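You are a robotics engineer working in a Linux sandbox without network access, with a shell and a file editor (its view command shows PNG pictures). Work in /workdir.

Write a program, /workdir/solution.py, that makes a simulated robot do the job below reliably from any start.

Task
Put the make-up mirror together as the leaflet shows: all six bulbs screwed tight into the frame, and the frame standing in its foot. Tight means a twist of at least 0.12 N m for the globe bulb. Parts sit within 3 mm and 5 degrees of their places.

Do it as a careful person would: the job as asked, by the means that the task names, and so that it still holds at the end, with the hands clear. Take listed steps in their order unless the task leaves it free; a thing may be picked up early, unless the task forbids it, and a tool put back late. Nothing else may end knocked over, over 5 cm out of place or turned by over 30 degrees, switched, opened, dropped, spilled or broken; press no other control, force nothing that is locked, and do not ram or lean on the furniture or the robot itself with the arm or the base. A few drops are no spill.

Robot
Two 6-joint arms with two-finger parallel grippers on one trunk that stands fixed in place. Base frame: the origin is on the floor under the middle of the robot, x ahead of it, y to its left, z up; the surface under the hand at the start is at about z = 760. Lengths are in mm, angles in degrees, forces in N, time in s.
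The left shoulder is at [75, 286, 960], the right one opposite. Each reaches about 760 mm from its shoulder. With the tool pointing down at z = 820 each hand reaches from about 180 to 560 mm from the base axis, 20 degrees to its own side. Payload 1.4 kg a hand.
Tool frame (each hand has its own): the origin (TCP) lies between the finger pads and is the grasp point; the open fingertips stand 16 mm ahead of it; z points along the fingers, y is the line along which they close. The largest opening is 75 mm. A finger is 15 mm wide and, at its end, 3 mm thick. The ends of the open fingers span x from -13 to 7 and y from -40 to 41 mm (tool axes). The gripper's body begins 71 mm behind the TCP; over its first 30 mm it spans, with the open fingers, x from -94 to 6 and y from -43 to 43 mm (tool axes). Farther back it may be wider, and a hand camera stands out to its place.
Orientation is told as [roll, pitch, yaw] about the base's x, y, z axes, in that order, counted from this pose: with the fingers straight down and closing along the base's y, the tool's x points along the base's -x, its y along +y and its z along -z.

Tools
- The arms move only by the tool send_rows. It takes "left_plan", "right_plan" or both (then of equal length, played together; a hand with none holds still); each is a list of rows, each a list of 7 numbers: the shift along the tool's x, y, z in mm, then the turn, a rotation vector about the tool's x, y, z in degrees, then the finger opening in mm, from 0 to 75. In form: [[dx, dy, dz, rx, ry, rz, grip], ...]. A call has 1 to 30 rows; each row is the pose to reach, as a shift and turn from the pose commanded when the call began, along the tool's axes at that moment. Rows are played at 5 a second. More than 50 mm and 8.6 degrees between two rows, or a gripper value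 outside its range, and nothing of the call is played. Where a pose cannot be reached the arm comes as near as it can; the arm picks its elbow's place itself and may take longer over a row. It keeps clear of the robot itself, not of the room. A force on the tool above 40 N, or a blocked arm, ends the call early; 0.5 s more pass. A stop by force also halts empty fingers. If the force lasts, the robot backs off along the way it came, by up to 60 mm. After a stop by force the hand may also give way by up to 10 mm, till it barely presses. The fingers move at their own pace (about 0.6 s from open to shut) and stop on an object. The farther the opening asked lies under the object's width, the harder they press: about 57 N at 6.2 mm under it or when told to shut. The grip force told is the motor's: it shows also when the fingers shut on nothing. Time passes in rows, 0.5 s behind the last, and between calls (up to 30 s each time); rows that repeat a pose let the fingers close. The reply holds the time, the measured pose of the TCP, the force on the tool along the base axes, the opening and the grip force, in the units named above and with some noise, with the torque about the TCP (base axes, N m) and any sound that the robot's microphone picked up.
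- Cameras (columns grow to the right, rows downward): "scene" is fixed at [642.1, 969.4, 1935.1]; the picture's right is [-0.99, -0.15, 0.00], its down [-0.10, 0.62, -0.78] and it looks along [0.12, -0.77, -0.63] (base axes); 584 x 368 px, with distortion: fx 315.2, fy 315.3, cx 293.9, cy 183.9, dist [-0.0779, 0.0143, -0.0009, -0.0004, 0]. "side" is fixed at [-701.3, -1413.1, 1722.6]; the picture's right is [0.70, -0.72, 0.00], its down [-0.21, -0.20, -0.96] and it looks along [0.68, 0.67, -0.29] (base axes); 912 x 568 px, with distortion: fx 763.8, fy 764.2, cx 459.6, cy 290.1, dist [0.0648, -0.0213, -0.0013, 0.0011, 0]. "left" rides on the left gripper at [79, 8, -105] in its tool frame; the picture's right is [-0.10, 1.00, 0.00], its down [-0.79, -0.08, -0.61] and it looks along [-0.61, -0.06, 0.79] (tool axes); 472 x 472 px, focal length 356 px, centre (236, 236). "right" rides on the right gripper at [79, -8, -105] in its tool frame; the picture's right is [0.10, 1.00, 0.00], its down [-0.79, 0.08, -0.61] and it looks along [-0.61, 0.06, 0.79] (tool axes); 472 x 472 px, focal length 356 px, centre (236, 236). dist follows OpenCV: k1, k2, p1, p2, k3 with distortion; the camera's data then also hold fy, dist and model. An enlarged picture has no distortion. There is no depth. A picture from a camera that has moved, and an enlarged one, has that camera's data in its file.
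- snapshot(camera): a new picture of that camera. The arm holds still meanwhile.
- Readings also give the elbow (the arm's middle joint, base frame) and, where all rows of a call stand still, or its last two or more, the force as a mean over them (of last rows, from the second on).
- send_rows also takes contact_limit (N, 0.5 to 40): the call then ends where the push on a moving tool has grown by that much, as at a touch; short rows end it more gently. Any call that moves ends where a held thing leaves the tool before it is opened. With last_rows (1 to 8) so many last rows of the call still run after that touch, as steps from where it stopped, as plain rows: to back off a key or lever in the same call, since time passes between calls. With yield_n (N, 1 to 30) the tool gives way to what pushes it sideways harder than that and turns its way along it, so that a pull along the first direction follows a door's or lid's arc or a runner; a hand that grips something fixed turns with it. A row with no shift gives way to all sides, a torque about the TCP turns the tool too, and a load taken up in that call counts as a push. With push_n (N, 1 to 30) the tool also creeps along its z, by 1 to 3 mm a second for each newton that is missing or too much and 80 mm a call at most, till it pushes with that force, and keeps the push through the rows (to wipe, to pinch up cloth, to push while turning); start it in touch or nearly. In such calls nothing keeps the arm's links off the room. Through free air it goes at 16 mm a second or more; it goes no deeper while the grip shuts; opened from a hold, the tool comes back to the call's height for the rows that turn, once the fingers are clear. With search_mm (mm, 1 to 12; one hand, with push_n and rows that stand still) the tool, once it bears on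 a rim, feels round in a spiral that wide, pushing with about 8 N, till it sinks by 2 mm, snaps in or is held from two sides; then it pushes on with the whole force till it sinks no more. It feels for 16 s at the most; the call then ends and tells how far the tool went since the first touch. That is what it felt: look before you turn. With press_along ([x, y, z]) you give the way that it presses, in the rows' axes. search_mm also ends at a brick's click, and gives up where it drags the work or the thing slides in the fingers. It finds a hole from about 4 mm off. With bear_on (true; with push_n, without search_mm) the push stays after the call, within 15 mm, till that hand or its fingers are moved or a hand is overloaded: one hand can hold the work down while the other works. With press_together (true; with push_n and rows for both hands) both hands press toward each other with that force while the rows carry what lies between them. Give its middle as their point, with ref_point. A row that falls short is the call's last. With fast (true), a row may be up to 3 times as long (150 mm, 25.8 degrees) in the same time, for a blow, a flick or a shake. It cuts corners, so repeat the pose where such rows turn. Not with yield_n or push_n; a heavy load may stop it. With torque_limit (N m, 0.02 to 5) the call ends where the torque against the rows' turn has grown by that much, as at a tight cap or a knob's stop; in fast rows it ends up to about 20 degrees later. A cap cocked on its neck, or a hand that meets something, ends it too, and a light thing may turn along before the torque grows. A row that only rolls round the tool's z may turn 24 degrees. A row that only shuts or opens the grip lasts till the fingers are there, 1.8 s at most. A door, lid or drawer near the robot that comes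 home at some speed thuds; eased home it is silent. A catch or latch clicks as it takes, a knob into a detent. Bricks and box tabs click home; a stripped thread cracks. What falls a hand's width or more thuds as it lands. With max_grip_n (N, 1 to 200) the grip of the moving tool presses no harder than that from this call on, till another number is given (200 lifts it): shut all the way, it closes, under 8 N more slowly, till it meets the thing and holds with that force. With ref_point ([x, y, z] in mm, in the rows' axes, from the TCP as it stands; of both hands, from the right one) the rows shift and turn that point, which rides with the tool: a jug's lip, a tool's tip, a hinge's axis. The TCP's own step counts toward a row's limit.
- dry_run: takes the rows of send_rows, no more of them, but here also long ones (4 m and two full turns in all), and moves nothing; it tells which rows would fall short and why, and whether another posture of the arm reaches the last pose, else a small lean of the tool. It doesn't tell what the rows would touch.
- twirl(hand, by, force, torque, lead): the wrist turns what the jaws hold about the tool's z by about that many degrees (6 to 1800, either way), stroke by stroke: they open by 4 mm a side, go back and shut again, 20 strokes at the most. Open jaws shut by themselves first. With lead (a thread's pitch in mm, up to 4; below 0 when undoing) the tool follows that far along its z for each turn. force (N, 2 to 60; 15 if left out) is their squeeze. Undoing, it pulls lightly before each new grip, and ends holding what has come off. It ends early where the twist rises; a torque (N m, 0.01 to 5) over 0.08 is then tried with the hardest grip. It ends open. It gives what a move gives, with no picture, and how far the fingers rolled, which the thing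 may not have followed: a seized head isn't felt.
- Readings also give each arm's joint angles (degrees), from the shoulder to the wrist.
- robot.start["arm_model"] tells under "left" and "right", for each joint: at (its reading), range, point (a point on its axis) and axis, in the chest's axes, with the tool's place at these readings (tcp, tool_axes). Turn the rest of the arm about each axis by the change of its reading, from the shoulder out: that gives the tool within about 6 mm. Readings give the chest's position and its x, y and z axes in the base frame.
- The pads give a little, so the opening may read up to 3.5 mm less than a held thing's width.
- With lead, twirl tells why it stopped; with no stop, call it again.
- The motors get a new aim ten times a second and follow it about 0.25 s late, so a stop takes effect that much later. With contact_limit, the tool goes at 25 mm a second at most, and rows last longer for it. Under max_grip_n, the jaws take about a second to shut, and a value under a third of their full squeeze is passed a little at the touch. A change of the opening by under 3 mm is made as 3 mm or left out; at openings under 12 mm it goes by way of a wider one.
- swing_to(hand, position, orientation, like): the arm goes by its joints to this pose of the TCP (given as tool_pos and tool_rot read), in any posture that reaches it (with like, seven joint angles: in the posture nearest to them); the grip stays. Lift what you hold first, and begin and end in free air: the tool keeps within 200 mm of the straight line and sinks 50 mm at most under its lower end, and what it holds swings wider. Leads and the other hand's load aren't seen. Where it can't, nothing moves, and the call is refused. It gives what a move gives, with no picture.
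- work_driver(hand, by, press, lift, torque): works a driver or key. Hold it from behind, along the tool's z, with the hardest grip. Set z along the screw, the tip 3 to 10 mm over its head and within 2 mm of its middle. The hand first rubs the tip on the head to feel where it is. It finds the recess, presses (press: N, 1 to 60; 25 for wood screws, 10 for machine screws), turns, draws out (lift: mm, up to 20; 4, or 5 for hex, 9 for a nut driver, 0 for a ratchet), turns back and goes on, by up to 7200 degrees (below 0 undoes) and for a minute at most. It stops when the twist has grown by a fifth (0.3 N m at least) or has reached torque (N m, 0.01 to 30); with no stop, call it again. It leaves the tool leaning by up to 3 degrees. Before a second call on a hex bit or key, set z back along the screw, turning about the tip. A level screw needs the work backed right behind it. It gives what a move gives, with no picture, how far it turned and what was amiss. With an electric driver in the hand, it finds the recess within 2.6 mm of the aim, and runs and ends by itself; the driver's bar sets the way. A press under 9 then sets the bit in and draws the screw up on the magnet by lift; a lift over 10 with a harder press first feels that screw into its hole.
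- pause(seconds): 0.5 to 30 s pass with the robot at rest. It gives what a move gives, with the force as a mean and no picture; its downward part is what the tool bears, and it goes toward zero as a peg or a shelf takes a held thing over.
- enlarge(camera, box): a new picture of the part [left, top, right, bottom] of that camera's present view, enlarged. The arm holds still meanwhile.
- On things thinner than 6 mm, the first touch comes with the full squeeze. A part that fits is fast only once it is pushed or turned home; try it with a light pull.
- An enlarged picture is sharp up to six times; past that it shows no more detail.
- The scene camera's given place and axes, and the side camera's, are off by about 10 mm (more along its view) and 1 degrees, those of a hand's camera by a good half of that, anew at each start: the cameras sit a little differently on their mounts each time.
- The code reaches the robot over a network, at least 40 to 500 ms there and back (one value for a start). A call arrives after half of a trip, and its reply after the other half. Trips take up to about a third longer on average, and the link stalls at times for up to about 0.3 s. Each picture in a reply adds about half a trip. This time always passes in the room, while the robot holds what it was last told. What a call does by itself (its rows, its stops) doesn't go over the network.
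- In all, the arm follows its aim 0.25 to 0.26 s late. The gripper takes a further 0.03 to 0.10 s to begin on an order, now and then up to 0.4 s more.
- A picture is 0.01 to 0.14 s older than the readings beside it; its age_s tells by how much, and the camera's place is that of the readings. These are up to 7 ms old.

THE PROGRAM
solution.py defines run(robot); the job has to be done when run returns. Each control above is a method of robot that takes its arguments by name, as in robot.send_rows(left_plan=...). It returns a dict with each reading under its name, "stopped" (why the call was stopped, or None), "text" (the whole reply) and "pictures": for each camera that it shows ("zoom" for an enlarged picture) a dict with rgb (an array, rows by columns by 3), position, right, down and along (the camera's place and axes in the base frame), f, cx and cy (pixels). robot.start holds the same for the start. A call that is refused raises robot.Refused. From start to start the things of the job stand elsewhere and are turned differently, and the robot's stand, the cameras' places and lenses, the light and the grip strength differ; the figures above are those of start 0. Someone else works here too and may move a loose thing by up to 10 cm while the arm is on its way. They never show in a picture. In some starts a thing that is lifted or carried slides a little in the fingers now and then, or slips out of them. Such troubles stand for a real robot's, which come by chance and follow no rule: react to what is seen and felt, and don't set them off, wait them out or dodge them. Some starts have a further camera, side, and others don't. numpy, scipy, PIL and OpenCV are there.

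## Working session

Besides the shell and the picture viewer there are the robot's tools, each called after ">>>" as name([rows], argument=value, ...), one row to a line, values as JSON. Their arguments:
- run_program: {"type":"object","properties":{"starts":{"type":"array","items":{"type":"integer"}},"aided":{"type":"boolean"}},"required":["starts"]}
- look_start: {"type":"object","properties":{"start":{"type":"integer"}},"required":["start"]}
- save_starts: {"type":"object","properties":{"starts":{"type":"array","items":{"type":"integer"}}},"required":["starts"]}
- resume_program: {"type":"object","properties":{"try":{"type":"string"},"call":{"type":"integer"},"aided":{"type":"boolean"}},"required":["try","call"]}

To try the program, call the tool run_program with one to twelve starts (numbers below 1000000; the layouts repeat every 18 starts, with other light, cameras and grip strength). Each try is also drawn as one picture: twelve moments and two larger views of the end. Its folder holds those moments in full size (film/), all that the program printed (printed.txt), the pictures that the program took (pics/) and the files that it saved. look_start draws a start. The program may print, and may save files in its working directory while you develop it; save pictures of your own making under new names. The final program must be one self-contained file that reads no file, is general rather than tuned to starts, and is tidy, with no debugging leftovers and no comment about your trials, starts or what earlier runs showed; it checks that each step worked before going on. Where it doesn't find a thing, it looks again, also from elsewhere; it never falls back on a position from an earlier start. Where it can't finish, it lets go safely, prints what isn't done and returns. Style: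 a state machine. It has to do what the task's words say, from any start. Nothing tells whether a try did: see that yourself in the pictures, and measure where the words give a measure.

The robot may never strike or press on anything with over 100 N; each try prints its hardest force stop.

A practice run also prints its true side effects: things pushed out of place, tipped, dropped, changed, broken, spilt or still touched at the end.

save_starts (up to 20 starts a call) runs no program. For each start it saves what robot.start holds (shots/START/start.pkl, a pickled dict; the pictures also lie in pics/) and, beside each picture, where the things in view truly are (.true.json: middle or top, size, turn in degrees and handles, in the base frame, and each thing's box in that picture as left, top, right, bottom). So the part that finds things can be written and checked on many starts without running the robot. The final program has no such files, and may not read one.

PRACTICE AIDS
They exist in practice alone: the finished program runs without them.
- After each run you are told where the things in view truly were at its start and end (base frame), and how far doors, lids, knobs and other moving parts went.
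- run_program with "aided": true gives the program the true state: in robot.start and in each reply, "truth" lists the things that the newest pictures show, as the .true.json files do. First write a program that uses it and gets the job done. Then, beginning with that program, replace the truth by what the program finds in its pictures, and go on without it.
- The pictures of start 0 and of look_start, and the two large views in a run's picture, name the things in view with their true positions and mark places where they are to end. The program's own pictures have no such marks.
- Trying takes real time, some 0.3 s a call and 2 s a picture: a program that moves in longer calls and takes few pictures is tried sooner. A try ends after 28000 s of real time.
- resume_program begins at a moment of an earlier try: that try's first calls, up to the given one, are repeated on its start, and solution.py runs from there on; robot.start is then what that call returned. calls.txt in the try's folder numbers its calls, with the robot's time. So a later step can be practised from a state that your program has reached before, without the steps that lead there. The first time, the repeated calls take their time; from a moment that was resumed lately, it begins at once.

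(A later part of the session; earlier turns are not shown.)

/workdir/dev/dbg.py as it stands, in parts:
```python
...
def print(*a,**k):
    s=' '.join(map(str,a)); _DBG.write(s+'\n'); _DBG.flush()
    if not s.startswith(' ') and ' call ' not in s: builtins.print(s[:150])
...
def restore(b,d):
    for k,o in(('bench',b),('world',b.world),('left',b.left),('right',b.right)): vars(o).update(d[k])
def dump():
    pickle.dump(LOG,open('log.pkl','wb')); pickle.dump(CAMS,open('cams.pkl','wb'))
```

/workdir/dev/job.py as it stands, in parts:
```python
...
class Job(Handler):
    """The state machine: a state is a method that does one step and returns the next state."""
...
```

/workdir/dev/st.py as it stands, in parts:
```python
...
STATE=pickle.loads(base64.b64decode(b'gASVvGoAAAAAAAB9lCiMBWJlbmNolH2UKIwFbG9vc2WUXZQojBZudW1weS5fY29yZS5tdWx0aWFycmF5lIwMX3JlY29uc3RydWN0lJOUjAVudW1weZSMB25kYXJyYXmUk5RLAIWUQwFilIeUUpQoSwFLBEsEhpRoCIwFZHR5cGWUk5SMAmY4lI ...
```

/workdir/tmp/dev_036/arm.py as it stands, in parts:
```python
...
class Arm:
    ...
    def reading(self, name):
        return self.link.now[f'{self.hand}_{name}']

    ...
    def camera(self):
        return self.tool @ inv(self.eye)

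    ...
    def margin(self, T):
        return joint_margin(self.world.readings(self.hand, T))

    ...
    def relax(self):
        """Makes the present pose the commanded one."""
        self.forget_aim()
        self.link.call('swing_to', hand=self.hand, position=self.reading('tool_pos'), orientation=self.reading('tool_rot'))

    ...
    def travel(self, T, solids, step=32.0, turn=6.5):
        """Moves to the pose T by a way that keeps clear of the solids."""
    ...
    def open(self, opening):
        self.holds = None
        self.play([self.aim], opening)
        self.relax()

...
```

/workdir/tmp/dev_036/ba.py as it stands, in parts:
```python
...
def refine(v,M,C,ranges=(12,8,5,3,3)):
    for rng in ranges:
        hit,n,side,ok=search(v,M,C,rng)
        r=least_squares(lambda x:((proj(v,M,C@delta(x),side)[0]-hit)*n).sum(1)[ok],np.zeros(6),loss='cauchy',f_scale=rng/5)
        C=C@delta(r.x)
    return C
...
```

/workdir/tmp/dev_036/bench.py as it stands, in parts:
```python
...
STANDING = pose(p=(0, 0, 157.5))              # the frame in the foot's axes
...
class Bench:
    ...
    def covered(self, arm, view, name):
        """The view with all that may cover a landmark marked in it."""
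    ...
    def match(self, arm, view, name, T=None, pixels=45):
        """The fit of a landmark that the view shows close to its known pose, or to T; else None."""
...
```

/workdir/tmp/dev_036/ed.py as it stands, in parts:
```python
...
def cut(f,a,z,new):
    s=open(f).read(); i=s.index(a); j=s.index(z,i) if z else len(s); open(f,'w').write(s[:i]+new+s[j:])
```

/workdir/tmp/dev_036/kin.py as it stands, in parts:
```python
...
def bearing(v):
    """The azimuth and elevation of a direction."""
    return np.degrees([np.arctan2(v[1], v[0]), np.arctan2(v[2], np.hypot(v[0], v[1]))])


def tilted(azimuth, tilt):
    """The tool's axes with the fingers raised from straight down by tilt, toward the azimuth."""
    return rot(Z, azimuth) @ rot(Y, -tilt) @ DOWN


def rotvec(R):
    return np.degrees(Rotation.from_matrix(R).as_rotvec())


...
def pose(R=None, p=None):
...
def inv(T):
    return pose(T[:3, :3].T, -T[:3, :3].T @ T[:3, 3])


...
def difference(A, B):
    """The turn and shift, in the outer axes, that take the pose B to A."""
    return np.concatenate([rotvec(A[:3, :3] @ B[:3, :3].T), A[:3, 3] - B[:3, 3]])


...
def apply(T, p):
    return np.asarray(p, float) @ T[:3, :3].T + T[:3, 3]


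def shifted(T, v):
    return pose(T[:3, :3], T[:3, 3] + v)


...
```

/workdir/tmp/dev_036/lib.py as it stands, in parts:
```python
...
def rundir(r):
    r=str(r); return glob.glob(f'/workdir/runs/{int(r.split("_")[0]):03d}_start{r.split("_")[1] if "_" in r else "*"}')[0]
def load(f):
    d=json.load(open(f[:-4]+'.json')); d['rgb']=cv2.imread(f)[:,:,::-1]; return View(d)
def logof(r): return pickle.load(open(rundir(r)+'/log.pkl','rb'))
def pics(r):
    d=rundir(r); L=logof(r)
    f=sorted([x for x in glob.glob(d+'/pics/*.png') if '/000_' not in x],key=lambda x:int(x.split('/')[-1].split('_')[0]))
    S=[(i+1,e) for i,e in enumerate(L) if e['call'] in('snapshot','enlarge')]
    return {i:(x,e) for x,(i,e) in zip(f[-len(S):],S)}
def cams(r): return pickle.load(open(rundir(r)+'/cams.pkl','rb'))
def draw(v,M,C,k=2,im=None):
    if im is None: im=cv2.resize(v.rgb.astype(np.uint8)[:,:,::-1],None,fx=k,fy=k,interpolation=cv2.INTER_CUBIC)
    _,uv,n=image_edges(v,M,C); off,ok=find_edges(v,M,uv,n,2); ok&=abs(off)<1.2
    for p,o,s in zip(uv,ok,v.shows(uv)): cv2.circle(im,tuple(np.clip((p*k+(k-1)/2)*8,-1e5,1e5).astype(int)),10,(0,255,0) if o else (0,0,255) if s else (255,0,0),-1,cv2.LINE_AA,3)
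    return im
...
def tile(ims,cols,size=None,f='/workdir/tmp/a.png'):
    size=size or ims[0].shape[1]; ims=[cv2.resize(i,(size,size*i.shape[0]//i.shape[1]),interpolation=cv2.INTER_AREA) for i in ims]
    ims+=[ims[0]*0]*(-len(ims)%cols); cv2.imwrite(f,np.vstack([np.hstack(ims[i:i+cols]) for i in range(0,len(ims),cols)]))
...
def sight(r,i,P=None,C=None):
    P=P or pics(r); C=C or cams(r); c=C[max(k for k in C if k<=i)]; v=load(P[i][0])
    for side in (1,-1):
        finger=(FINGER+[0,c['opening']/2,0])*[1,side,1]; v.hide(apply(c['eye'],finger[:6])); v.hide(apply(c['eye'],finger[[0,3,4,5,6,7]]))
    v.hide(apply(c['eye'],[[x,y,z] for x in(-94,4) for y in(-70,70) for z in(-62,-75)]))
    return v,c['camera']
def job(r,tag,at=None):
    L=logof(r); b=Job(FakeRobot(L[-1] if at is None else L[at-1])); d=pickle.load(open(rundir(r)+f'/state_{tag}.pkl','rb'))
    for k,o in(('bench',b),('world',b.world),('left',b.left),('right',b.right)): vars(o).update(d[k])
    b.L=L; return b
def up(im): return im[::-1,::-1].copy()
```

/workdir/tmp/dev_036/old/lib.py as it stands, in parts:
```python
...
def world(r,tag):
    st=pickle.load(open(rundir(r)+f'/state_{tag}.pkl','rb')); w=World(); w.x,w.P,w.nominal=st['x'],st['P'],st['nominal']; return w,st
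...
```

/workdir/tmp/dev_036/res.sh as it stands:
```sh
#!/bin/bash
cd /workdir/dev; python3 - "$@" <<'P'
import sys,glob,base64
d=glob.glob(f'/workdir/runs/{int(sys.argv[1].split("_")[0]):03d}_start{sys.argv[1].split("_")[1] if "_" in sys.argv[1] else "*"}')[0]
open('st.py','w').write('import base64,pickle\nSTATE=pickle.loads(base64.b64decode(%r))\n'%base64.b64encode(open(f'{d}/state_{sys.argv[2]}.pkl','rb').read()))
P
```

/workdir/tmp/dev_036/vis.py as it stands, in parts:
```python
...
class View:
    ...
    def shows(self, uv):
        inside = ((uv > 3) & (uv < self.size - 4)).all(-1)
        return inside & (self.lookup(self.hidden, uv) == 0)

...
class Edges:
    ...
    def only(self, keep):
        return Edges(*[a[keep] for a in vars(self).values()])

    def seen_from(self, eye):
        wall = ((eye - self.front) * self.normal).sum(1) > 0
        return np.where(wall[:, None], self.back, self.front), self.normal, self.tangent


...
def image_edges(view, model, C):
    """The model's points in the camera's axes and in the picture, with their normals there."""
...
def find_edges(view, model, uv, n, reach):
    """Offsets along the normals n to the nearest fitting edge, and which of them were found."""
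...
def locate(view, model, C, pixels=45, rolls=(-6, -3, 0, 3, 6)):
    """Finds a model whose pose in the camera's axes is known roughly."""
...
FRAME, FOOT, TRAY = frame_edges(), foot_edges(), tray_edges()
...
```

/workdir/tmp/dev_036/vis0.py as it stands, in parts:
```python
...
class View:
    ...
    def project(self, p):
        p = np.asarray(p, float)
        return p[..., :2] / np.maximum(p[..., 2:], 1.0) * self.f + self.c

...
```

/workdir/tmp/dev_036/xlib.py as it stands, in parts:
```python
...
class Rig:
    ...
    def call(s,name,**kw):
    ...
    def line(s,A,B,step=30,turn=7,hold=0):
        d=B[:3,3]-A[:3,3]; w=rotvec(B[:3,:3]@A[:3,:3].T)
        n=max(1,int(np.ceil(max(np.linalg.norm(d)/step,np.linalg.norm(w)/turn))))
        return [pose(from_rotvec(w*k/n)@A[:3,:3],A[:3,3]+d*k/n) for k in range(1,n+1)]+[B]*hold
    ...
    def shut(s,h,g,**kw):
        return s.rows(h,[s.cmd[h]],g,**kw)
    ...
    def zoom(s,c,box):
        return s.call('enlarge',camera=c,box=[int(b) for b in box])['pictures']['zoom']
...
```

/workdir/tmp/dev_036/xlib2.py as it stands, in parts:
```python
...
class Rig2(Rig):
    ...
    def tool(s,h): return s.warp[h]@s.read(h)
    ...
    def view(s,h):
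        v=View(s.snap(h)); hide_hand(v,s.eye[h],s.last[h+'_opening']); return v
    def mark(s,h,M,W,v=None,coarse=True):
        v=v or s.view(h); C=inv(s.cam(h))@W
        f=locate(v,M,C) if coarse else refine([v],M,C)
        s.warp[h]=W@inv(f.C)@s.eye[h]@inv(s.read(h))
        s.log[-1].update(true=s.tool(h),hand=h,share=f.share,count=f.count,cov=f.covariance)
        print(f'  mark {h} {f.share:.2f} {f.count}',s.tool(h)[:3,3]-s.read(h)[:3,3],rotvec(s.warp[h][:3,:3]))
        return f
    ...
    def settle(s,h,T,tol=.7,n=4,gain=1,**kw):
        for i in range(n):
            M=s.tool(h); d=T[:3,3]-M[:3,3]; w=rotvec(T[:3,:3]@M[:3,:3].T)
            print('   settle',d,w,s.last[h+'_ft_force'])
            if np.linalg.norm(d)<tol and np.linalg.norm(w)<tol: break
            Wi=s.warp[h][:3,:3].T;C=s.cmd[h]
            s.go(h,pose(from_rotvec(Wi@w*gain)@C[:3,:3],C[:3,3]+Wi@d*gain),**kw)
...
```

View /workdir/tmp/a.png

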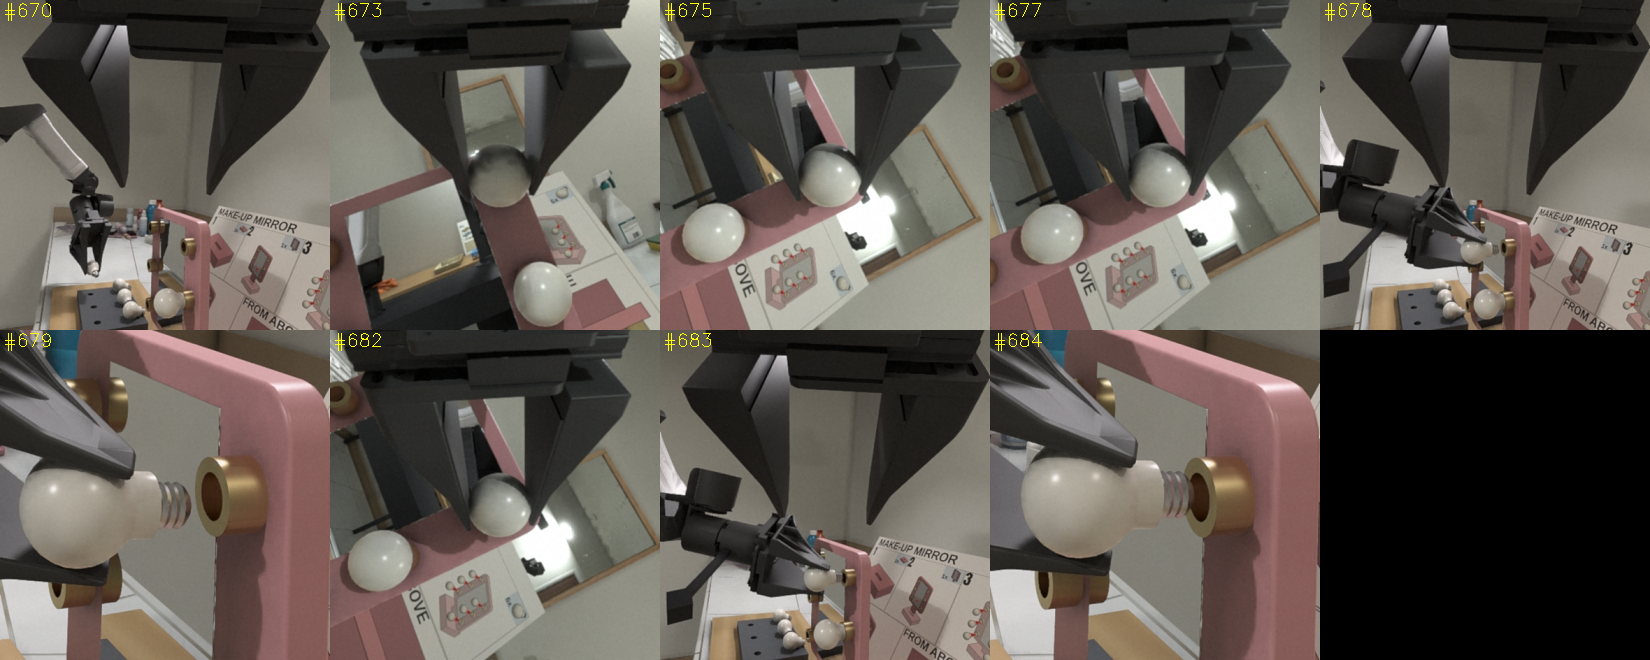

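```bash
cd /workdir/dev; cat > t17.py <<'E'
from lib import *
ims=[]
for r,tag,calls in (('39_19',668,(673,675,677,682)),('39_21',609,(614,616,618,624))):
    j=job(r,tag); P=pics(r); C=cams(r)
    for i in calls:
        j.link.now=j.L[i-1]; v,cam=sight(r,i,P,C)
        C0=inv(cam)@j.mark('frame'); vv=j.covered(j.left,v,'frame')
        f=locate(vv,FRAME,C0,30)
        print(r,i,round(f.share,2),f.count,difference(cam@f.C,j.mark('frame')),np.sqrt(np.diag(f.covariance)))
        ims.append(up(draw(vv,FRAME,f.C,2)))
tile(ims,4,450)
E
python3 t17.py
```

```text
39_19 673 0.78 85 [-0.09  3.68  0.03  1.7   0.79  0.9 ] [1.03 0.58 0.25 0.18 0.41 0.67]
39_19 675 0.75 74 [ 0.13  6.   -1.1   2.35  0.46 -0.04] [0.78 0.92 0.27 0.41 0.23 0.66]
39_19 677 0.71 72 [-0.05  4.88  0.52  3.33  0.35  1.16] [0.63 0.94 0.28 0.42 0.18 0.56]
39_19 682 0.74 70 [ 0.11  4.99 -1.31  2.59  0.49  0.5 ] [0.82 0.85 0.27 0.34 0.21 0.66]
39_21 614 0.68 84 [ 0.57 -1.26  2.18  2.9   0.55  3.68] [0.56 0.54 0.26 0.13 0.22 0.46]
39_21 616 0.72 79 [ 0.2   6.14 -0.87  2.08 -0.24 -0.1 ] [0.78 0.88 0.22 0.43 0.24 0.71]
39_21 618 0.73 75 [ 0.21  5.04 -1.84  1.27 -0.32  0.91] [0.8  0.86 0.25 0.37 0.23 0.6 ]
39_21 624 0.71 73 [ 0.26  5.67 -0.68 -0.13 -2.41  1.76] [0.68 0.92 0.28 0.42 0.22 0.64]
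```

View /workdir/tmp/a.png

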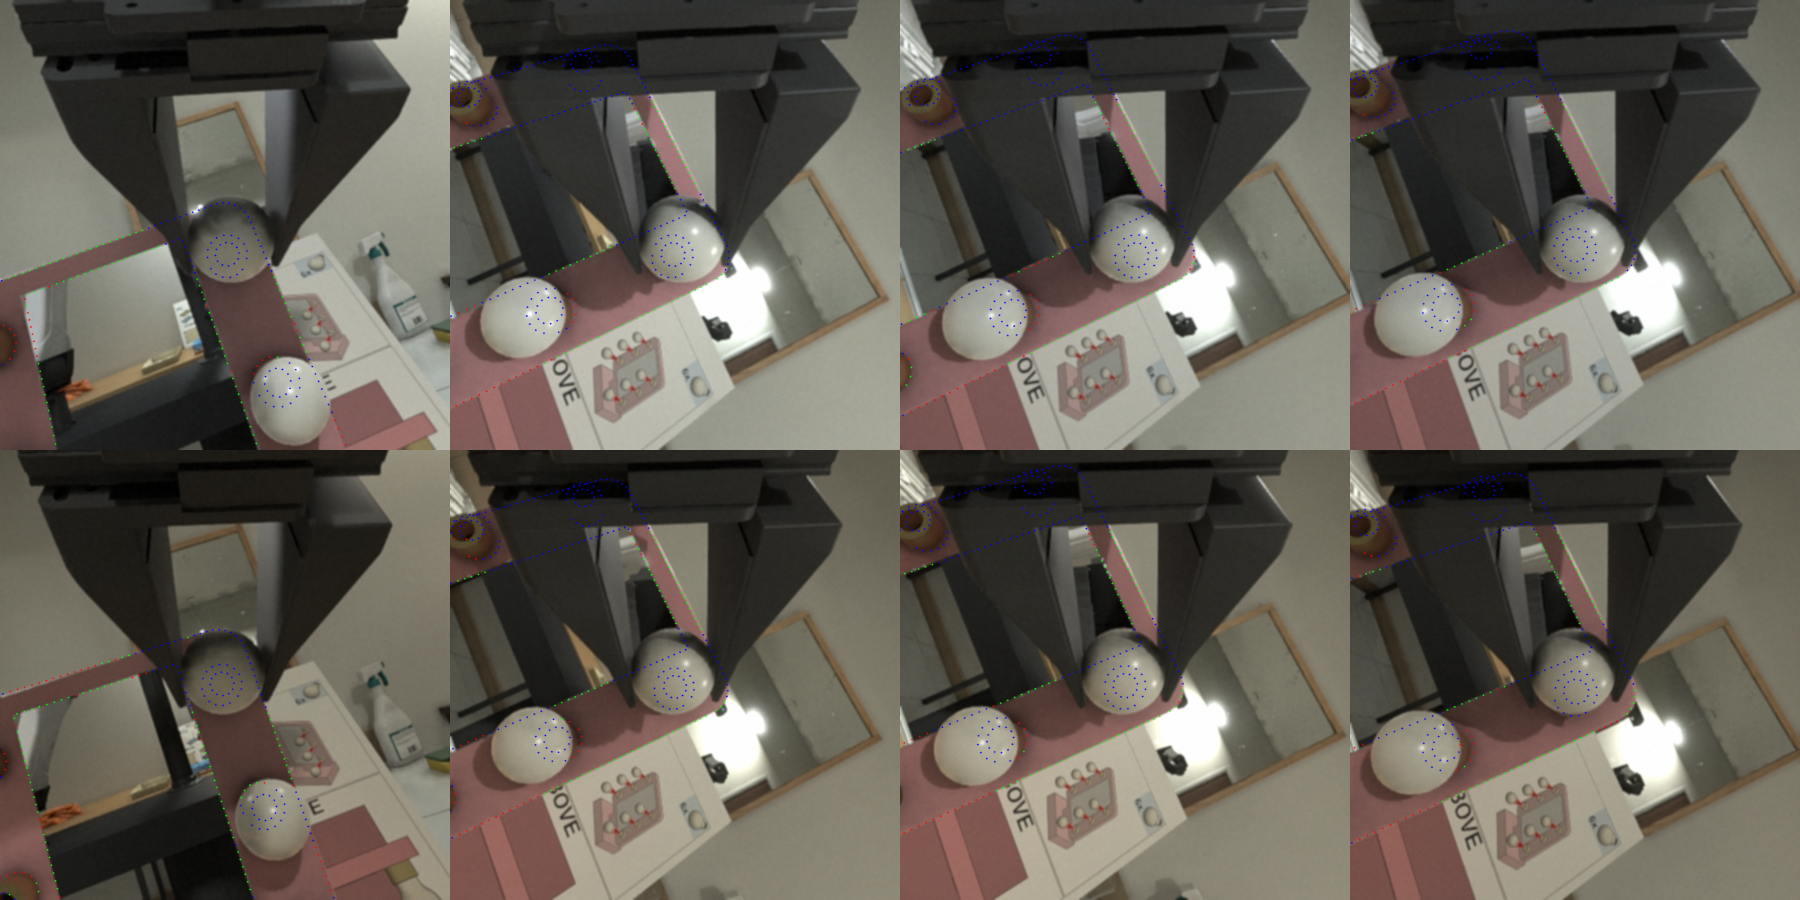

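```bash
cd /workdir/dev; cat > t17.py <<'E'
from lib import *
ims=[]
for r,tag,calls in (('39_19',668,(670,673,675,677,682)),('39_21',609,(611,614,616,618,624))):
    j=job(r,tag); P=pics(r); C=cams(r); print(difference(j.mark('frame'),j.mark('foot')@STANDING))
    for i in calls:
        j.link.now=j.L[i-1]; v,cam=sight(r,i,P,C); arm=getattr(j,C[i]['hand']); cam=arm.camera
        C0=inv(cam)@j.mark('frame'); vv=j.covered(arm,v,'frame')
        for sp in (8,1,0.3):
            f=refine([vv],FRAME,C0,(10,7,5,3,2),(sp,30))
            print(r,i,arm.hand,sp,round(f.share,2),f.count,difference(cam@f.C,j.mark('frame')))
            if i in(675,) and sp!=1: ims.append(up(draw(vv,FRAME,f.C,3)))
tile(ims,2,900)
E
python3 t17.py
```

```text
[-0.33 -2.75  0.24 -7.78  1.55  1.93]
39_19 670 right 8 0.74 248 [ 0.19  0.1   0.24  2.41  0.98 -0.07]
39_19 670 right 1 0.74 247 [ 0.18  0.1   0.23  2.4   0.94 -0.07]
39_19 670 right 0.3 0.73 246 [ 0.12  0.08  0.18  2.27  0.62 -0.01]
39_19 673 left 8 0.75 82 [-0.13  3.75 -0.01  1.46  0.71  0.96]
39_19 673 left 1 0.66 72 [ 0.1  -0.45  0.18  3.68  0.85 -0.43]
39_19 673 left 0.3 0.66 72 [ 0.08 -0.03  0.03  3.47  0.83 -0.31]
39_19 675 left 8 0.76 75 [ 0.1   5.88 -1.08  3.11  0.95  0.9 ]
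39_19 675 left 1 0.68 65 [-0.03  0.59  0.56  2.82  0.83 -1.31]
39_19 675 left 0.3 0.63 59 [ 0.01  0.    0.04  2.21  0.74 -1.73]
39_19 677 left 8 0.7 71 [-0.08  4.96  0.59  3.71  0.79  1.01]
39_19 677 left 1 0.62 64 [-0.11  0.06 -0.22  2.63  0.75 -0.14]
39_19 677 left 0.3 0.63 65 [-0.05  0.01 -0.09  2.65  0.81 -0.07]
39_19 682 left 8 0.74 70 [ 0.08  5.08 -1.29  3.    0.91  0.36]
39_19 682 left 1 0.67 64 [ 0.02  1.04  0.23  2.83  0.76 -1.04]
39_19 682 left 0.3 0.64 61 [ 0.02  0.    0.    2.21  0.74 -1.61]
[-0.24 -2.64  1.22 -8.    1.86  1.06]
39_21 611 right 8 0.74 245 [-0.03  0.15  0.12  1.27 -0.89 -0.49]
39_21 611 right 1 0.74 245 [-0.04  0.14  0.14  1.36 -0.72 -0.51]
39_21 611 right 0.3 0.75 247 [-0.03  0.11  0.09  1.11 -1.24 -0.41]
39_21 614 left 8 0.68 83 [ 0.53 -1.22  2.03  2.8   0.55  3.7 ]
39_21 614 left 1 0.62 76 [ 0.18 -0.42  0.73  2.1   0.51  4.01]
39_21 614 left 0.3 0.62 76 [-0.11 -0.01  0.02  2.04  0.6   3.08]
39_21 616 left 8 0.72 79 [-0.08  5.71 -0.6   3.48  0.92  3.1 ]
39_21 616 left 1 0.61 65 [-0.08  0.49  0.39  2.39  0.69  0.35]
39_21 616 left 0.3 0.67 70 [-0.06 -0.02  0.01  2.12  0.68  0.09]
39_21 618 left 8 0.73 75 [-0.06  5.08 -1.46  2.06  0.81  2.02]
39_21 618 left 1 0.63 63 [-0.11  0.05 -0.22  1.68  0.62  0.89]
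39_21 618 left 0.3 0.66 63 [-0.05 -0.   -0.01  1.76  0.7   1.25]
39_21 624 left 8 0.7 71 [-0.03  5.43 -0.37  0.59 -1.33  2.79]
39_21 624 left 1 0.63 64 [-0.08  0.61 -0.22  0.32 -1.47  1.2 ]
39_21 624 left 0.3 0.59 60 [ 0.02 -0.01 -0.01  0.12 -1.46  1.56]
```

View /workdir/tmp/a.png

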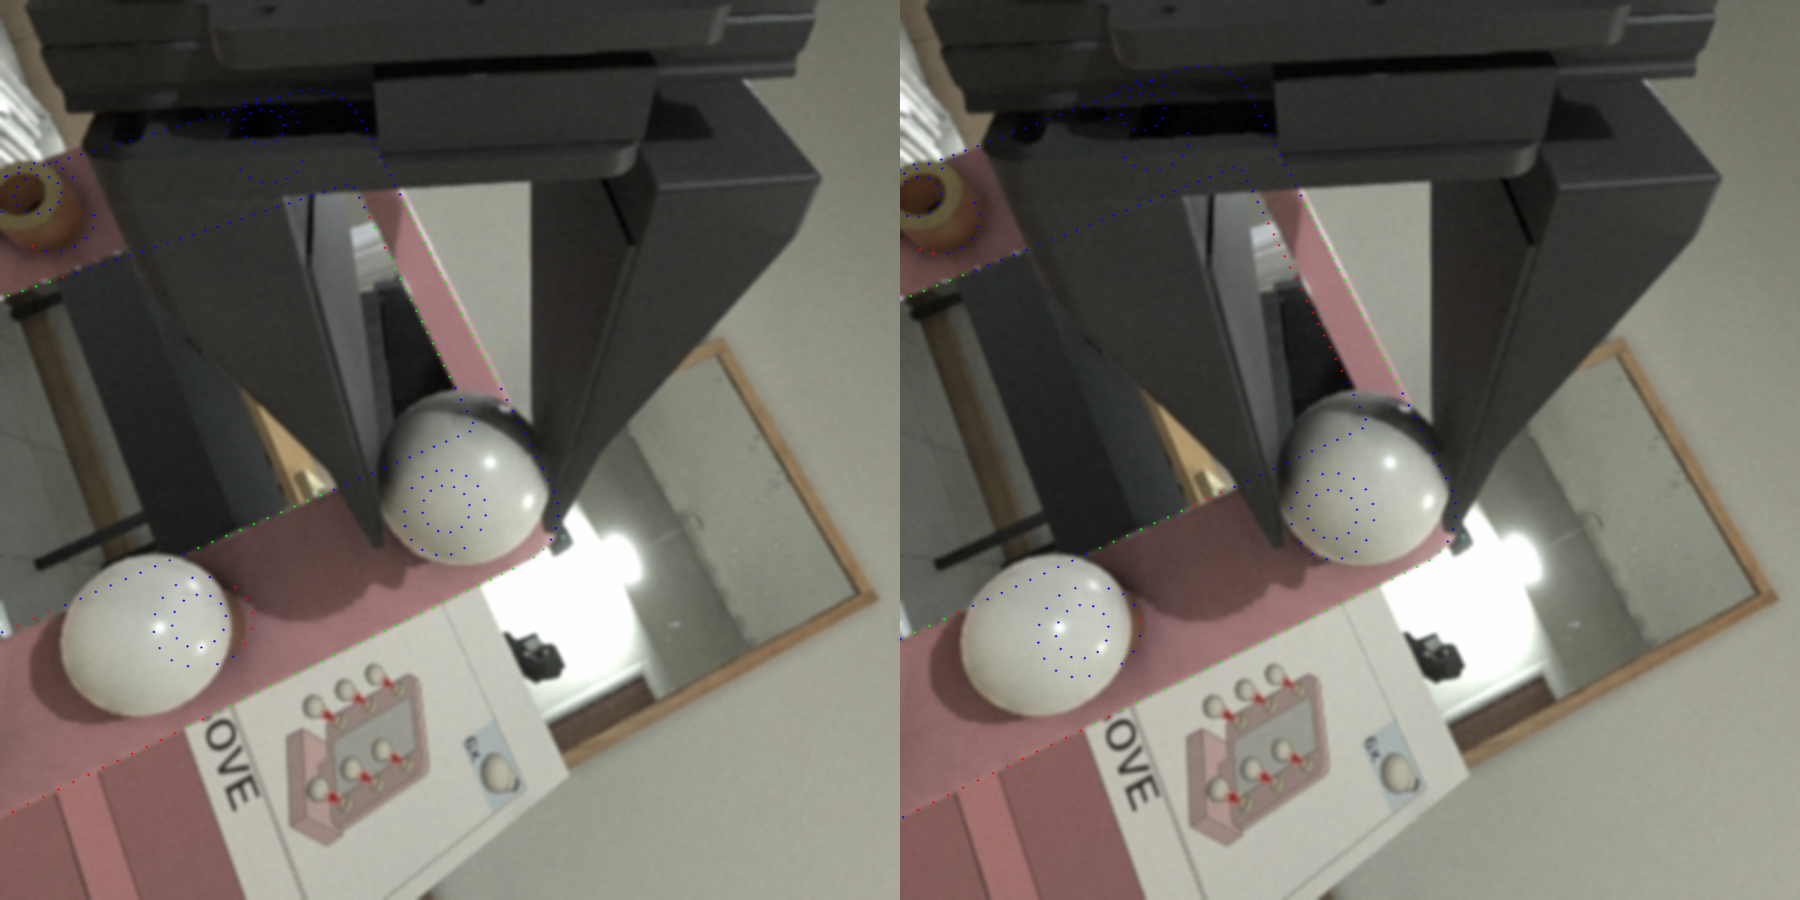

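```bash
cd /workdir/dev; cat > t18.py <<'E'
from lib import *
import collections
F=FRAME; glass=(abs(F.front[:,0]+8.7)<0.01)
rest=F.only(~glass)
def group(p,n,g):
    if g: return 'glass %+d%+d'%(round(n[1]),round(n[2]))
    if abs(p[0]+21)<.01: return 'collar' if np.hypot(abs(p[1])-68,min(abs(p[2]),abs(abs(p[2])-70)))>9 else 'bore'
    if p[2]<-106: return 'tongue %+d%+d'%(round(n[1]),round(n[2]))
    return 'plate %+d%+d'%(round(n[1]),round(n[2])) if max(abs(n))>.999 else 'corner'
G=np.array([group(p,n,g) for p,n,g in zip(F.front,F.normal,glass)])
res=collections.defaultdict(list)
for r in ('39_18','39_19','39_21','39_22'):
    P=pics(r); C=cams(r); L=logof(r)
    tags=sorted(int(f.split('_')[-1][:-4]) for f in glob.glob(rundir(r)+'/state_*.pkl'))
    done=0
    for i in sorted(C):
        tag=max(t for t in tags if t<i); j=job(r,tag,i)
        if 'frame' not in j.world.nominal or j.right.holds=='frame' or pickle.load(open(rundir(r)+f'/state_{tag}.pkl','rb'))['state'] not in('take_frame','survey','start_bulb'): continue
        arm=getattr(j,C[i]['hand']); v,cam=sight(r,i,P,C)
        if arm.eye is None: continue
        C0=inv(cam)@j.mark('frame'); vv=j.covered(arm,v,'frame')
        _,uv,_=image_edges(vv,F,C0)
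        if vv.shows(uv).sum()<250 or C0[2,3]<0: continue
        f=locate(vv,rest,C0,20)
        if f.share<0.7: continue
        Pc,uv,n=image_edges(vv,F,f.C); off,ok=find_edges(vv,F,uv,n,5)
        pts,nn,_=F.seen_from(inv(f.C)[:3,3]); scale=((vv.project(Pc+nn@f.C[:3,:3].T)-uv)*n).sum(1)
        el=bearing(j.mark('frame')[:3,:3].T@(j.mark('frame')[:3,3]-cam[:3,3]))
        row={}
        for g in set(G):
            m=(G==g)&ok&vv.shows(uv)&(scale>0.5)
            if m.sum()>5: row[g]=np.median(off[m]/scale[m]); res[g].append(row[g])
        done+=1
        if done%4==0: print(r,i,el.round(),round(C0[2,3]),{str(k):round(float(x),1) for k,x in sorted(row.items()) if 'glass' in k})
        if done>20: break
for g in sorted(res): print(g,len(res[g]),np.percentile(res[g],[10,50,90]))
E
python3 t18.py
```

```text
39_18 246 [-29. -33.] 404 {'glass +0+1': 0.5, 'glass +0-1': -2.9, 'glass +1+0': 0.4, 'glass -1+0': 0.2}
39_19 290 [-23. -30.] 407 {'glass +0+1': 0.2, 'glass +0-1': -0.4, 'glass +1+0': 0.2, 'glass -1+0': 0.4}
39_19 721 [-24. -33.] 405 {'glass +0+1': 0.2, 'glass +0-1': -1.1, 'glass +1+0': 0.4, 'glass -1+0': 0.5}
39_19 856 [ -0. -35.] 288 {'glass +0+1': 0.0, 'glass +1+0': 0.6, 'glass -1+0': 0.3}
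39_21 446 [ 64. -13.] 408 {'glass +0+1': -0.6, 'glass +0-1': 0.3}
39_21 665 [-33. -17.] 380 {'glass +0+1': -0.5, 'glass +0-1': 0.6, 'glass +1+0': 0.5, 'glass -1+0': -0.2}
39_21 753 [-32. -16.] 381 {'glass +0+1': -0.5, 'glass +0-1': 1.0, 'glass +1+0': 0.5, 'glass -1+0': -0.1}
39_22 292 [18.  9.] 234 {'glass +0-1': 0.5, 'glass +1+0': 0.3, 'glass -1+0': 0.6}
bore 37 [-0.05  0.08  0.21]
collar 37 [0.04 0.26 0.39]
corner 28 [-0.3  -0.05  0.09]
glass +0+1 33 [-0.48  0.21  0.59]
glass +0-1 28 [-1.98  0.46  0.83]
glass +1+0 27 [0.08 0.27 0.54]
glass -1+0 27 [-0.16  0.38  0.68]
plate +0+1 37 [-0.19 -0.02  0.11]
plate +0-1 20 [-0.32 -0.07  0.07]
plate +1+0 27 [-0.28 -0.18 -0.02]
plate -1+0 37 [-0.28 -0.1   0.07]
tongue +0-1 5 [-0.98 -0.91 -0.4 ]
tongue +1+0 8 [-0.34 -0.19 -0.15]
tongue -1+0 5 [-0.45 -0.28 -0.2 ]/workdir/dev/t18.py:18: DeprecationWarning: Pickle, copy, and deepcopy support will be removed from itertools in Python 3.14.
  if 'frame' not in j.world.nominal or j.right.holds=='frame' or pickle.load(open(rundir(r)+f'/state_{tag}.pkl','rb'))['state'] not in('take_frame','survey','start_bulb'): continue
```

```bash
cd /workdir/dev; cat > t19.py <<'E'
import warnings; warnings.simplefilter('ignore')
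from lib import *
r=sys.argv[1]; base=int(sys.argv[2])
P=pics(r); C=cams(r); L=logof(r)
tags=sorted(int(f.split('_')[-1][:-4]) for f in glob.glob(rundir(r)+'/state_*.pkl'))
last=None
for i in sorted(C):
    tag=max(t for t in tags if t<i+base); st=pickle.load(open(rundir(r)+f'/state_{tag}.pkl','rb'))['state']
    if C[i]['hand']!='right' or st not in('start_bulb','screw'): continue
    j=job(r,tag,i); v,cam=sight(r,i,P,C)
    vv=j.covered(j.right,v,'frame'); f=locate(vv,FRAME,inv(cam)@j.mark('frame'),20)
    F=cam@f.C
    if (tag,st)!=last: print('\n',st,j.socket,end=': '); last=(tag,st)
    print('%.1f/%.1f'%tuple(rotvec(F[:3,:3])[:2]),end=' ')
E
python3 t19.py 36_2 168
```

```text
 start_bulb 1: -0.3/-1.3 -0.2/-0.9 -0.2/-0.9 -0.2/-0.7 
 screw 1: -0.1/-1.7 -0.2/-1.1 -0.3/-0.8 -0.1/-2.0 -0.2/-2.3 -0.2/-2.3 -0.2/-2.3 -0.2/-2.3 -0.2/-2.4 -0.1/-2.3 -0.2/-2.3 -0.2/-2.3 
 start_bulb 3: -0.2/-2.4 0.0/-2.1 -0.1/-2.2 -0.1/-2.2 0.0/1.2 0.9/-0.0 
 screw 3: -0.2/-2.1 -0.1/-2.2 -0.1/-2.1 -0.1/-2.1 -0.1/-2.1 -0.2/-2.1 -0.1/-2.1 -0.1/-2.1 
 start_bulb 5: -0.2/-2.0 -0.1/-2.0 -0.1/-2.0 -0.3/1.0 -0.3/1.3 -0.0/0.4 
 screw 5: -0.2/-1.9 -0.2/-1.9 -0.1/-1.9 -0.2/-1.9 -0.2/-1.9 -0.1/-2.0 -0.1/-2.0 
 start_bulb 0: -0.4/-2.1 -0.3/-2.0 -0.4/-2.1 -0.3/-2.1 -0.4/-2.1 -0.2/-1.4 
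 screw 0: -0.3/-2.1 -0.4/-2.0 -0.4/-2.0 -0.3/-2.2 -0.4/-2.0 -0.4/-2.1 -0.3/-2.1 -0.3/-2.1 -0.3/-2.1 
 start_bulb 2: -0.3/-1.8 -0.5/-1.7 -0.3/-1.8 -0.5/-1.7 -0.1/-0.1 
 screw 2: -0.4/-1.7 -0.3/-1.7 -0.3/-1.9 -0.4/-1.7 -0.2/-1.8 -0.2/-1.9 -0.4/-1.8 -0.5/-1.7 
 start_bulb 4: -0.2/-1.8 -0.2/-1.7 -0.2/-1.6 -0.3/1.4 -0.2/2.0 0.2/0.8 
 screw 4: 0.0/-1.6 -0.0/-1.6 -0.0/-1.6 -0.1/-1.5 -0.1/-1.5 -0.1/-1.5 -0.1/-1.6 
```

```bash
cd /workdir/dev; cat > e21.py <<'E'

def run(robot):
    j=Job(robot); restore(j,STATE); arm=j.right
    def look(tag):
        v=j.left.view(); f=j.match(j.left,v,'frame'); z=j.left.zoom(v,apply(j.mark('foot'),(0,0,50)),160)
        C=refine([j.covered(j.left,e,'frame') for e in (v,z)],FRAME,f.C,(4,3,2,2)).C
        builtins.print(tag,difference(j.left.camera@C,j.mark('frame')),'F',arm.reading('ft_force'),arm.tool[:3,3])
    look('start')
    arm.shut(200); top=apply(j.mark('frame'),(0,0,105+16))
    T=pose(tilted(0,0),top)
    j.travel(arm,shifted(T,30*Z)); arm.line(shifted(T,4*Z),4); arm.settle(shifted(T,4*Z)); look('above')
    for n in (8,18,30):
        r=j.link.call('send_rows',right_plan=[[0,0,0,0,0,0,0]]*20,push_n=n,bear_on=True)
        builtins.print([l for l in r['text'].split('\n') if not l.startswith(('left','right','chest'))]); look(n)
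    arm.relax(); arm.line(shifted(T,40*Z),5); look('after')
    dump()
E
./res.sh 39_18 176; ./mk.sh dbg.py st.py dbg2.py e21.py
```

```text
(no output)
```

>>> resume_program(try="039_start18", call=176)

```text
start 18: the program crashed; ended at 415 s after 3 calls; force stops 0; side effects: none; picture: runs/040_start18/film.png
truly, at the start (base frame, mm): pink mirror frame middle [415.0, -308.0, 818.0], turned 180.0 degrees; globe bulb middle [417.0, 321.0, 782.0], turned 10.0 degrees; globe bulb middle [315.0, 122.0, 783.0], turned -58.0 degrees; globe bulb middle [320.0, 279.0, 785.0], turned 38.0 degrees; globe bulb middle [499.0, 134.0, 783.0], turned 52.0 degrees; globe bulb middle [381.0, -57.0, 786.0], turned 96.0 degrees; globe bulb middle [317.0, -59.0, 786.0], turned -93.0 degrees; mirror kit board middle [415.0, -70.0, 782.0], turned -90.0 degrees; pink mirror foot middle [475.0, -70.0, 785.0], turned -90.0 degrees; mirror kit leaflet middle [643.0, -70.0, 893.0], turned -90.0 degrees
truly, at the end (base frame, mm): pink mirror frame middle [465.0, -70.0, 904.0], turned -90.0 degrees; globe bulb middle [417.0, 321.0, 782.0], turned 10.0 degrees; globe bulb middle [315.0, 122.0, 783.0], turned -58.0 degrees; globe bulb middle [320.0, 279.0, 785.0], turned 38.0 degrees; globe bulb middle [388.0, 158.0, 800.0], turned -49.0 degrees; globe bulb middle [387.0, 95.0, 799.0], turned -25.0 degrees; globe bulb middle [471.0, 173.0, 801.0], turned 127.0 degrees; mirror kit board middle [415.0, -70.0, 782.0], turned -90.0 degrees; pink mirror foot middle [475.0, -70.0, 785.0], turned -90.0 degrees; mirror kit leaflet middle [643.0, -70.0, 893.0], turned -90.0 degrees
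start [-0.07  0.03 -0.03  0.2  -0.36 -0.21] F [-1.4, 2.0, -2.4] [ 328.15 -390.55 1025.76]
Traceback (most recent call last):
  File "solution.py", line 1964, in run
    j.travel(arm,shifted(T,30*Z)); arm.line(shifted(T,4*Z),4); arm.settle(shifted(T,4*Z)); look('above')
    ~~~~~~~~^^^^^^^^^^^^^^^^^^^^^
  File "solution.py", line 1067, in travel
    arm.travel(T, self.solids(arm), **options)
    ~~~~~~~~~~^^^^^^^^^^^^^^^^^^^^^^^^^^^^^^^^
  File "solution.py", line 928, in travel
    a, b = self.q, self.solve(T)
                   ~~~~~~~~~~^^^
  File "solution.py", line 859, in solve
    raise Trouble(f'the {self.hand} hand cannot reach {T[:3, 3].round()}')
<run_path>.Trouble: the right hand cannot reach [ 467.  -68. 1078.]
```

```bash
cd /workdir/dev; python3 - <<'E'
from ed import *
cut('e21.py',"    arm.shut(200)","    arm.relax()","""    arm.shut(200); top=apply(j.mark('frame'),(0,0,105))
    R=tilted(20,45); T=pose(R,top-R@(4,0,16.5))
    j.travel(arm,shifted(T,30*Z)); arm.line(shifted(T,5*Z),4); arm.settle(shifted(T,5*Z)); look('above')
    for n in (8,18,28):
        r=j.link.call('send_rows',right_plan=[[0,0,0,0,0,0,0]]*20,push_n=n,bear_on=True,press_along=[float(x) for x in R.T@-Z])
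        builtins.print([l for l in r['text'].split('\\n') if not l.startswith(('left','right','chest'))]); look(n)
""")
E
./mk.sh dbg.py st.py dbg2.py e21.py
```

```text
(no output)
```

>>> resume_program(try="039_start18", call=176)

```text
start 18: the program ran to its end; ended at 453 s after 22 calls; force stops 0; side effects: none; picture: runs/041_start18/film.png
truly, at the start (base frame, mm): pink mirror frame middle [415.0, -308.0, 818.0], turned 180.0 degrees; globe bulb middle [417.0, 321.0, 782.0], turned 10.0 degrees; globe bulb middle [315.0, 122.0, 783.0], turned -58.0 degrees; globe bulb middle [320.0, 279.0, 785.0], turned 38.0 degrees; globe bulb middle [499.0, 134.0, 783.0], turned 52.0 degrees; globe bulb middle [381.0, -57.0, 786.0], turned 96.0 degrees; globe bulb middle [317.0, -59.0, 786.0], turned -93.0 degrees; mirror kit board middle [415.0, -70.0, 782.0], turned -90.0 degrees; pink mirror foot middle [475.0, -70.0, 785.0], turned -90.0 degrees; mirror kit leaflet middle [643.0, -70.0, 893.0], turned -90.0 degrees
truly, at the end (base frame, mm): pink mirror frame middle [465.0, -69.0, 904.0], turned -90.0 degrees; globe bulb middle [417.0, 321.0, 782.0], turned 10.0 degrees; globe bulb middle [315.0, 122.0, 783.0], turned -58.0 degrees; globe bulb middle [320.0, 279.0, 785.0], turned 38.0 degrees; globe bulb middle [388.0, 158.0, 800.0], turned -50.0 degrees; globe bulb middle [387.0, 95.0, 799.0], turned -25.0 degrees; globe bulb middle [471.0, 173.0, 801.0], turned 127.0 degrees; pink mirror foot middle [475.0, -70.0, 785.0], turned -90.0 degrees; mirror kit leaflet middle [643.0, -70.0, 893.0], turned -90.0 degrees; mirror kit board middle [415.0, -70.0, 782.0], turned -90.0 degrees; eye pencil middle [769.0, -168.0, 835.0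], turned -89.0 degrees; slim lipstick cap middle [786.0, -93.0, 828.0], turned 170.0 degrees; lipstick cap middle [787.0, -69.0, 816.0], turned 172.0 degrees; lip crayon middle [794.0, -167.0, 827.0], turned -91.0 degrees; blusher brush middle [814.0, -171.0, 833.0], turned -89.0 degrees; lipstick cap middle [813.0, -73.0, 814.0], turned 176.0 degrees
start [-0.1   0.04  0.04  0.2  -0.26  0.18] F [-1.8, 1.7, -1.7] [ 328.25 -390.55 1025.77]
above [-0.12  0.05 -0.06 -0.16 -0.59 -0.03] F [5.1, 1.3, 2.1] [ 459.78  -70.9  1051.14]
['time_s: 431.2']
8 [-0.39  1.08 -0.06  2.66  0.34  0.25] F [4.1, 2.2, 7.3] [ 477.59  -60.64 1043.07]
['time_s: 437.6', 'stops so far: 1', 'stopped in row 20 (right hand): the arm was blocked (hand on something outside); the commanded pose is now the measured one']
18 [ 0.05  2.98 -0.39  7.27 -0.96 -0.09] F [-0.4, -0.4, 1.6] [ 513.51  -50.   1050.15]
['time_s: 443.5', 'stops so far: 1']
28 [-2.42  3.91 -0.34 11.48  5.31  0.87] F [-2.8, -2.4, 8.0] [ 548.07  -31.24 1026.36]
after [-0.05 -0.23 -0.18 -0.37  0.13  0.19] F [-3.2, -2.3, -3.5] [ 452.34  -73.57 1087.53]
```

```bash
cd /workdir/dev; python3 - <<'E'
from ed import *
cut('e21.py',"    R=tilted(20,45)","    arm.relax()","""    R=tilted(25,80); T=pose(R,top-R@(6,0,-5))
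    j.travel(arm,shifted(T,30*Z)); arm.line(shifted(T,5*Z),4); arm.settle(shifted(T,5*Z)); look('above')
    for n in (8,16,24,32,40,48):
        try: arm.line(shifted(T,(-0.3*n,-0.1*n,-n)),2,touching=True)
        except Trouble as t: builtins.print(t); break
        builtins.print([l for l in j.link.now['text'].split('\\n') if not l.startswith(('left','right','chest'))]); look(n)
        if arm.reading('ft_force')[2]>30: break
""")
E
./mk.sh dbg.py st.py dbg2.py e21.py
```

```text
(no output)
```

>>> resume_program(try="039_start18", call=176)

```text
start 18: the program ran to its end; ended at 452 s after 30 calls; force stops 0; side effects: none; picture: runs/042_start18/film.png
truly, at the start (base frame, mm): pink mirror frame middle [415.0, -308.0, 818.0], turned 180.0 degrees; globe bulb middle [417.0, 321.0, 782.0], turned 10.0 degrees; globe bulb middle [315.0, 122.0, 783.0], turned -58.0 degrees; globe bulb middle [320.0, 279.0, 785.0], turned 38.0 degrees; globe bulb middle [499.0, 134.0, 783.0], turned 52.0 degrees; globe bulb middle [381.0, -57.0, 786.0], turned 96.0 degrees; globe bulb middle [317.0, -59.0, 786.0], turned -93.0 degrees; mirror kit board middle [415.0, -70.0, 782.0], turned -90.0 degrees; pink mirror foot middle [475.0, -70.0, 785.0], turned -90.0 degrees; mirror kit leaflet middle [643.0, -70.0, 893.0], turned -90.0 degrees
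truly, at the end (base frame, mm): pink mirror frame middle [464.0, -70.0, 904.0], turned -90.0 degrees; globe bulb middle [417.0, 321.0, 782.0], turned 10.0 degrees; globe bulb middle [315.0, 122.0, 783.0], turned -58.0 degrees; globe bulb middle [320.0, 279.0, 785.0], turned 38.0 degrees; globe bulb middle [388.0, 158.0, 800.0], turned -50.0 degrees; globe bulb middle [387.0, 95.0, 799.0], turned -25.0 degrees; globe bulb middle [471.0, 173.0, 801.0], turned 127.0 degrees; mirror kit leaflet middle [643.0, -70.0, 893.0], turned -90.0 degrees; pink mirror foot middle [475.0, -70.0, 785.0], turned -90.0 degrees; mirror kit board middle [415.0, -70.0, 782.0], turned -90.0 degrees; eye pencil middle [769.0, -168.0, 835.0], turned -89.0 degrees; slim lipstick cap middle [786.0, -93.0, 828.0], turned 170.0 degrees; lipstick cap middle [787.0, -69.0, 816.0], turned 172.0 degrees; lip crayon middle [794.0, -167.0, 827.0], turned -91.0 degrees; blusher brush middle [814.0, -171.0, 833.0], turned -89.0 degrees; lipstick cap middle [813.0, -73.0, 814.0], turned 176.0 degrees
start [-0.11  0.04  0.03  0.19 -0.25  0.19] F [-1.8, 1.7, -1.7] [ 328.25 -390.55 1025.77]
above [-0.14  0.02 -0.08 -0.14 -0.56 -0.06] F [0.7, 0.2, 1.9] [ 472.87  -65.37 1041.75]
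['time_s: 428.0']
8 [-0.17  0.14 -0.17  0.21 -0.58 -0.01] F [1.5, -1.2, 3.4] [ 473.21  -65.06 1040.95]
['time_s: 431.5']
16 [-0.15  0.08 -0.15  0.01 -0.68  0.17] F [0.7, 0.1, 4.4] [ 472.84  -65.35 1040.45]
['time_s: 435.1']
24 [-0.1  -0.12 -0.12 -0.22 -0.21  0.07] F [0.6, -0.7, 5.9] [ 472.16  -65.14 1040.05]
['time_s: 438.8']
32 [-0.13 -0.18 -0.16 -0.56 -0.35 -0.24] F [0.3, -0.7, 4.9] [ 471.47  -64.84 1039.75]
['time_s: 442.4']
40 [-0.07 -0.18 -0.11 -0.6  -0.54 -0.21] F [1.2, -0.6, 5.5] [ 471.    -65.03 1039.26]
['time_s: 445.9']
48 [-0.04 -0.41 -0.15 -1.18 -0.76 -0.17] F [2.2, -0.7, 6.6] [ 469.82  -65.21 1038.56]
after [-0.13 -0.21 -0.08 -0.22 -0.43 -0.11] F [-0.3, 0.5, -2.1] [ 471.53  -63.94 1071.08]
```

```bash
cd /workdir/dev; cat > t20.py <<'E'
import warnings; warnings.simplefilter('ignore')
from lib import *
j=job('39_18',176,176)
for arm in (j.left,j.right):
  for yaw in (90,-90):
    for tilt in (0,10,-10):
        T=pose(tilted(yaw,tilt),apply(j.mark('frame'),(0,0,85)))
        print(arm.hand,yaw,tilt,round(arm.margin(T)),round(arm.margin(shifted(T,45*Z))))
E
python3 t20.py
```

```text
left 90 0 -99 -99
left 90 10 -99 -99
left 90 -10 -99 -99
left -90 0 -99 -99
left -90 10 -99 -99
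left -90 -10 -99 -99
right 90 0 -99 -99
right 90 10 -99 -99
right 90 -10 -99 -99
right -90 0 -99 -99
right -90 10 -99 -99
right -90 -10 -4 -99
```

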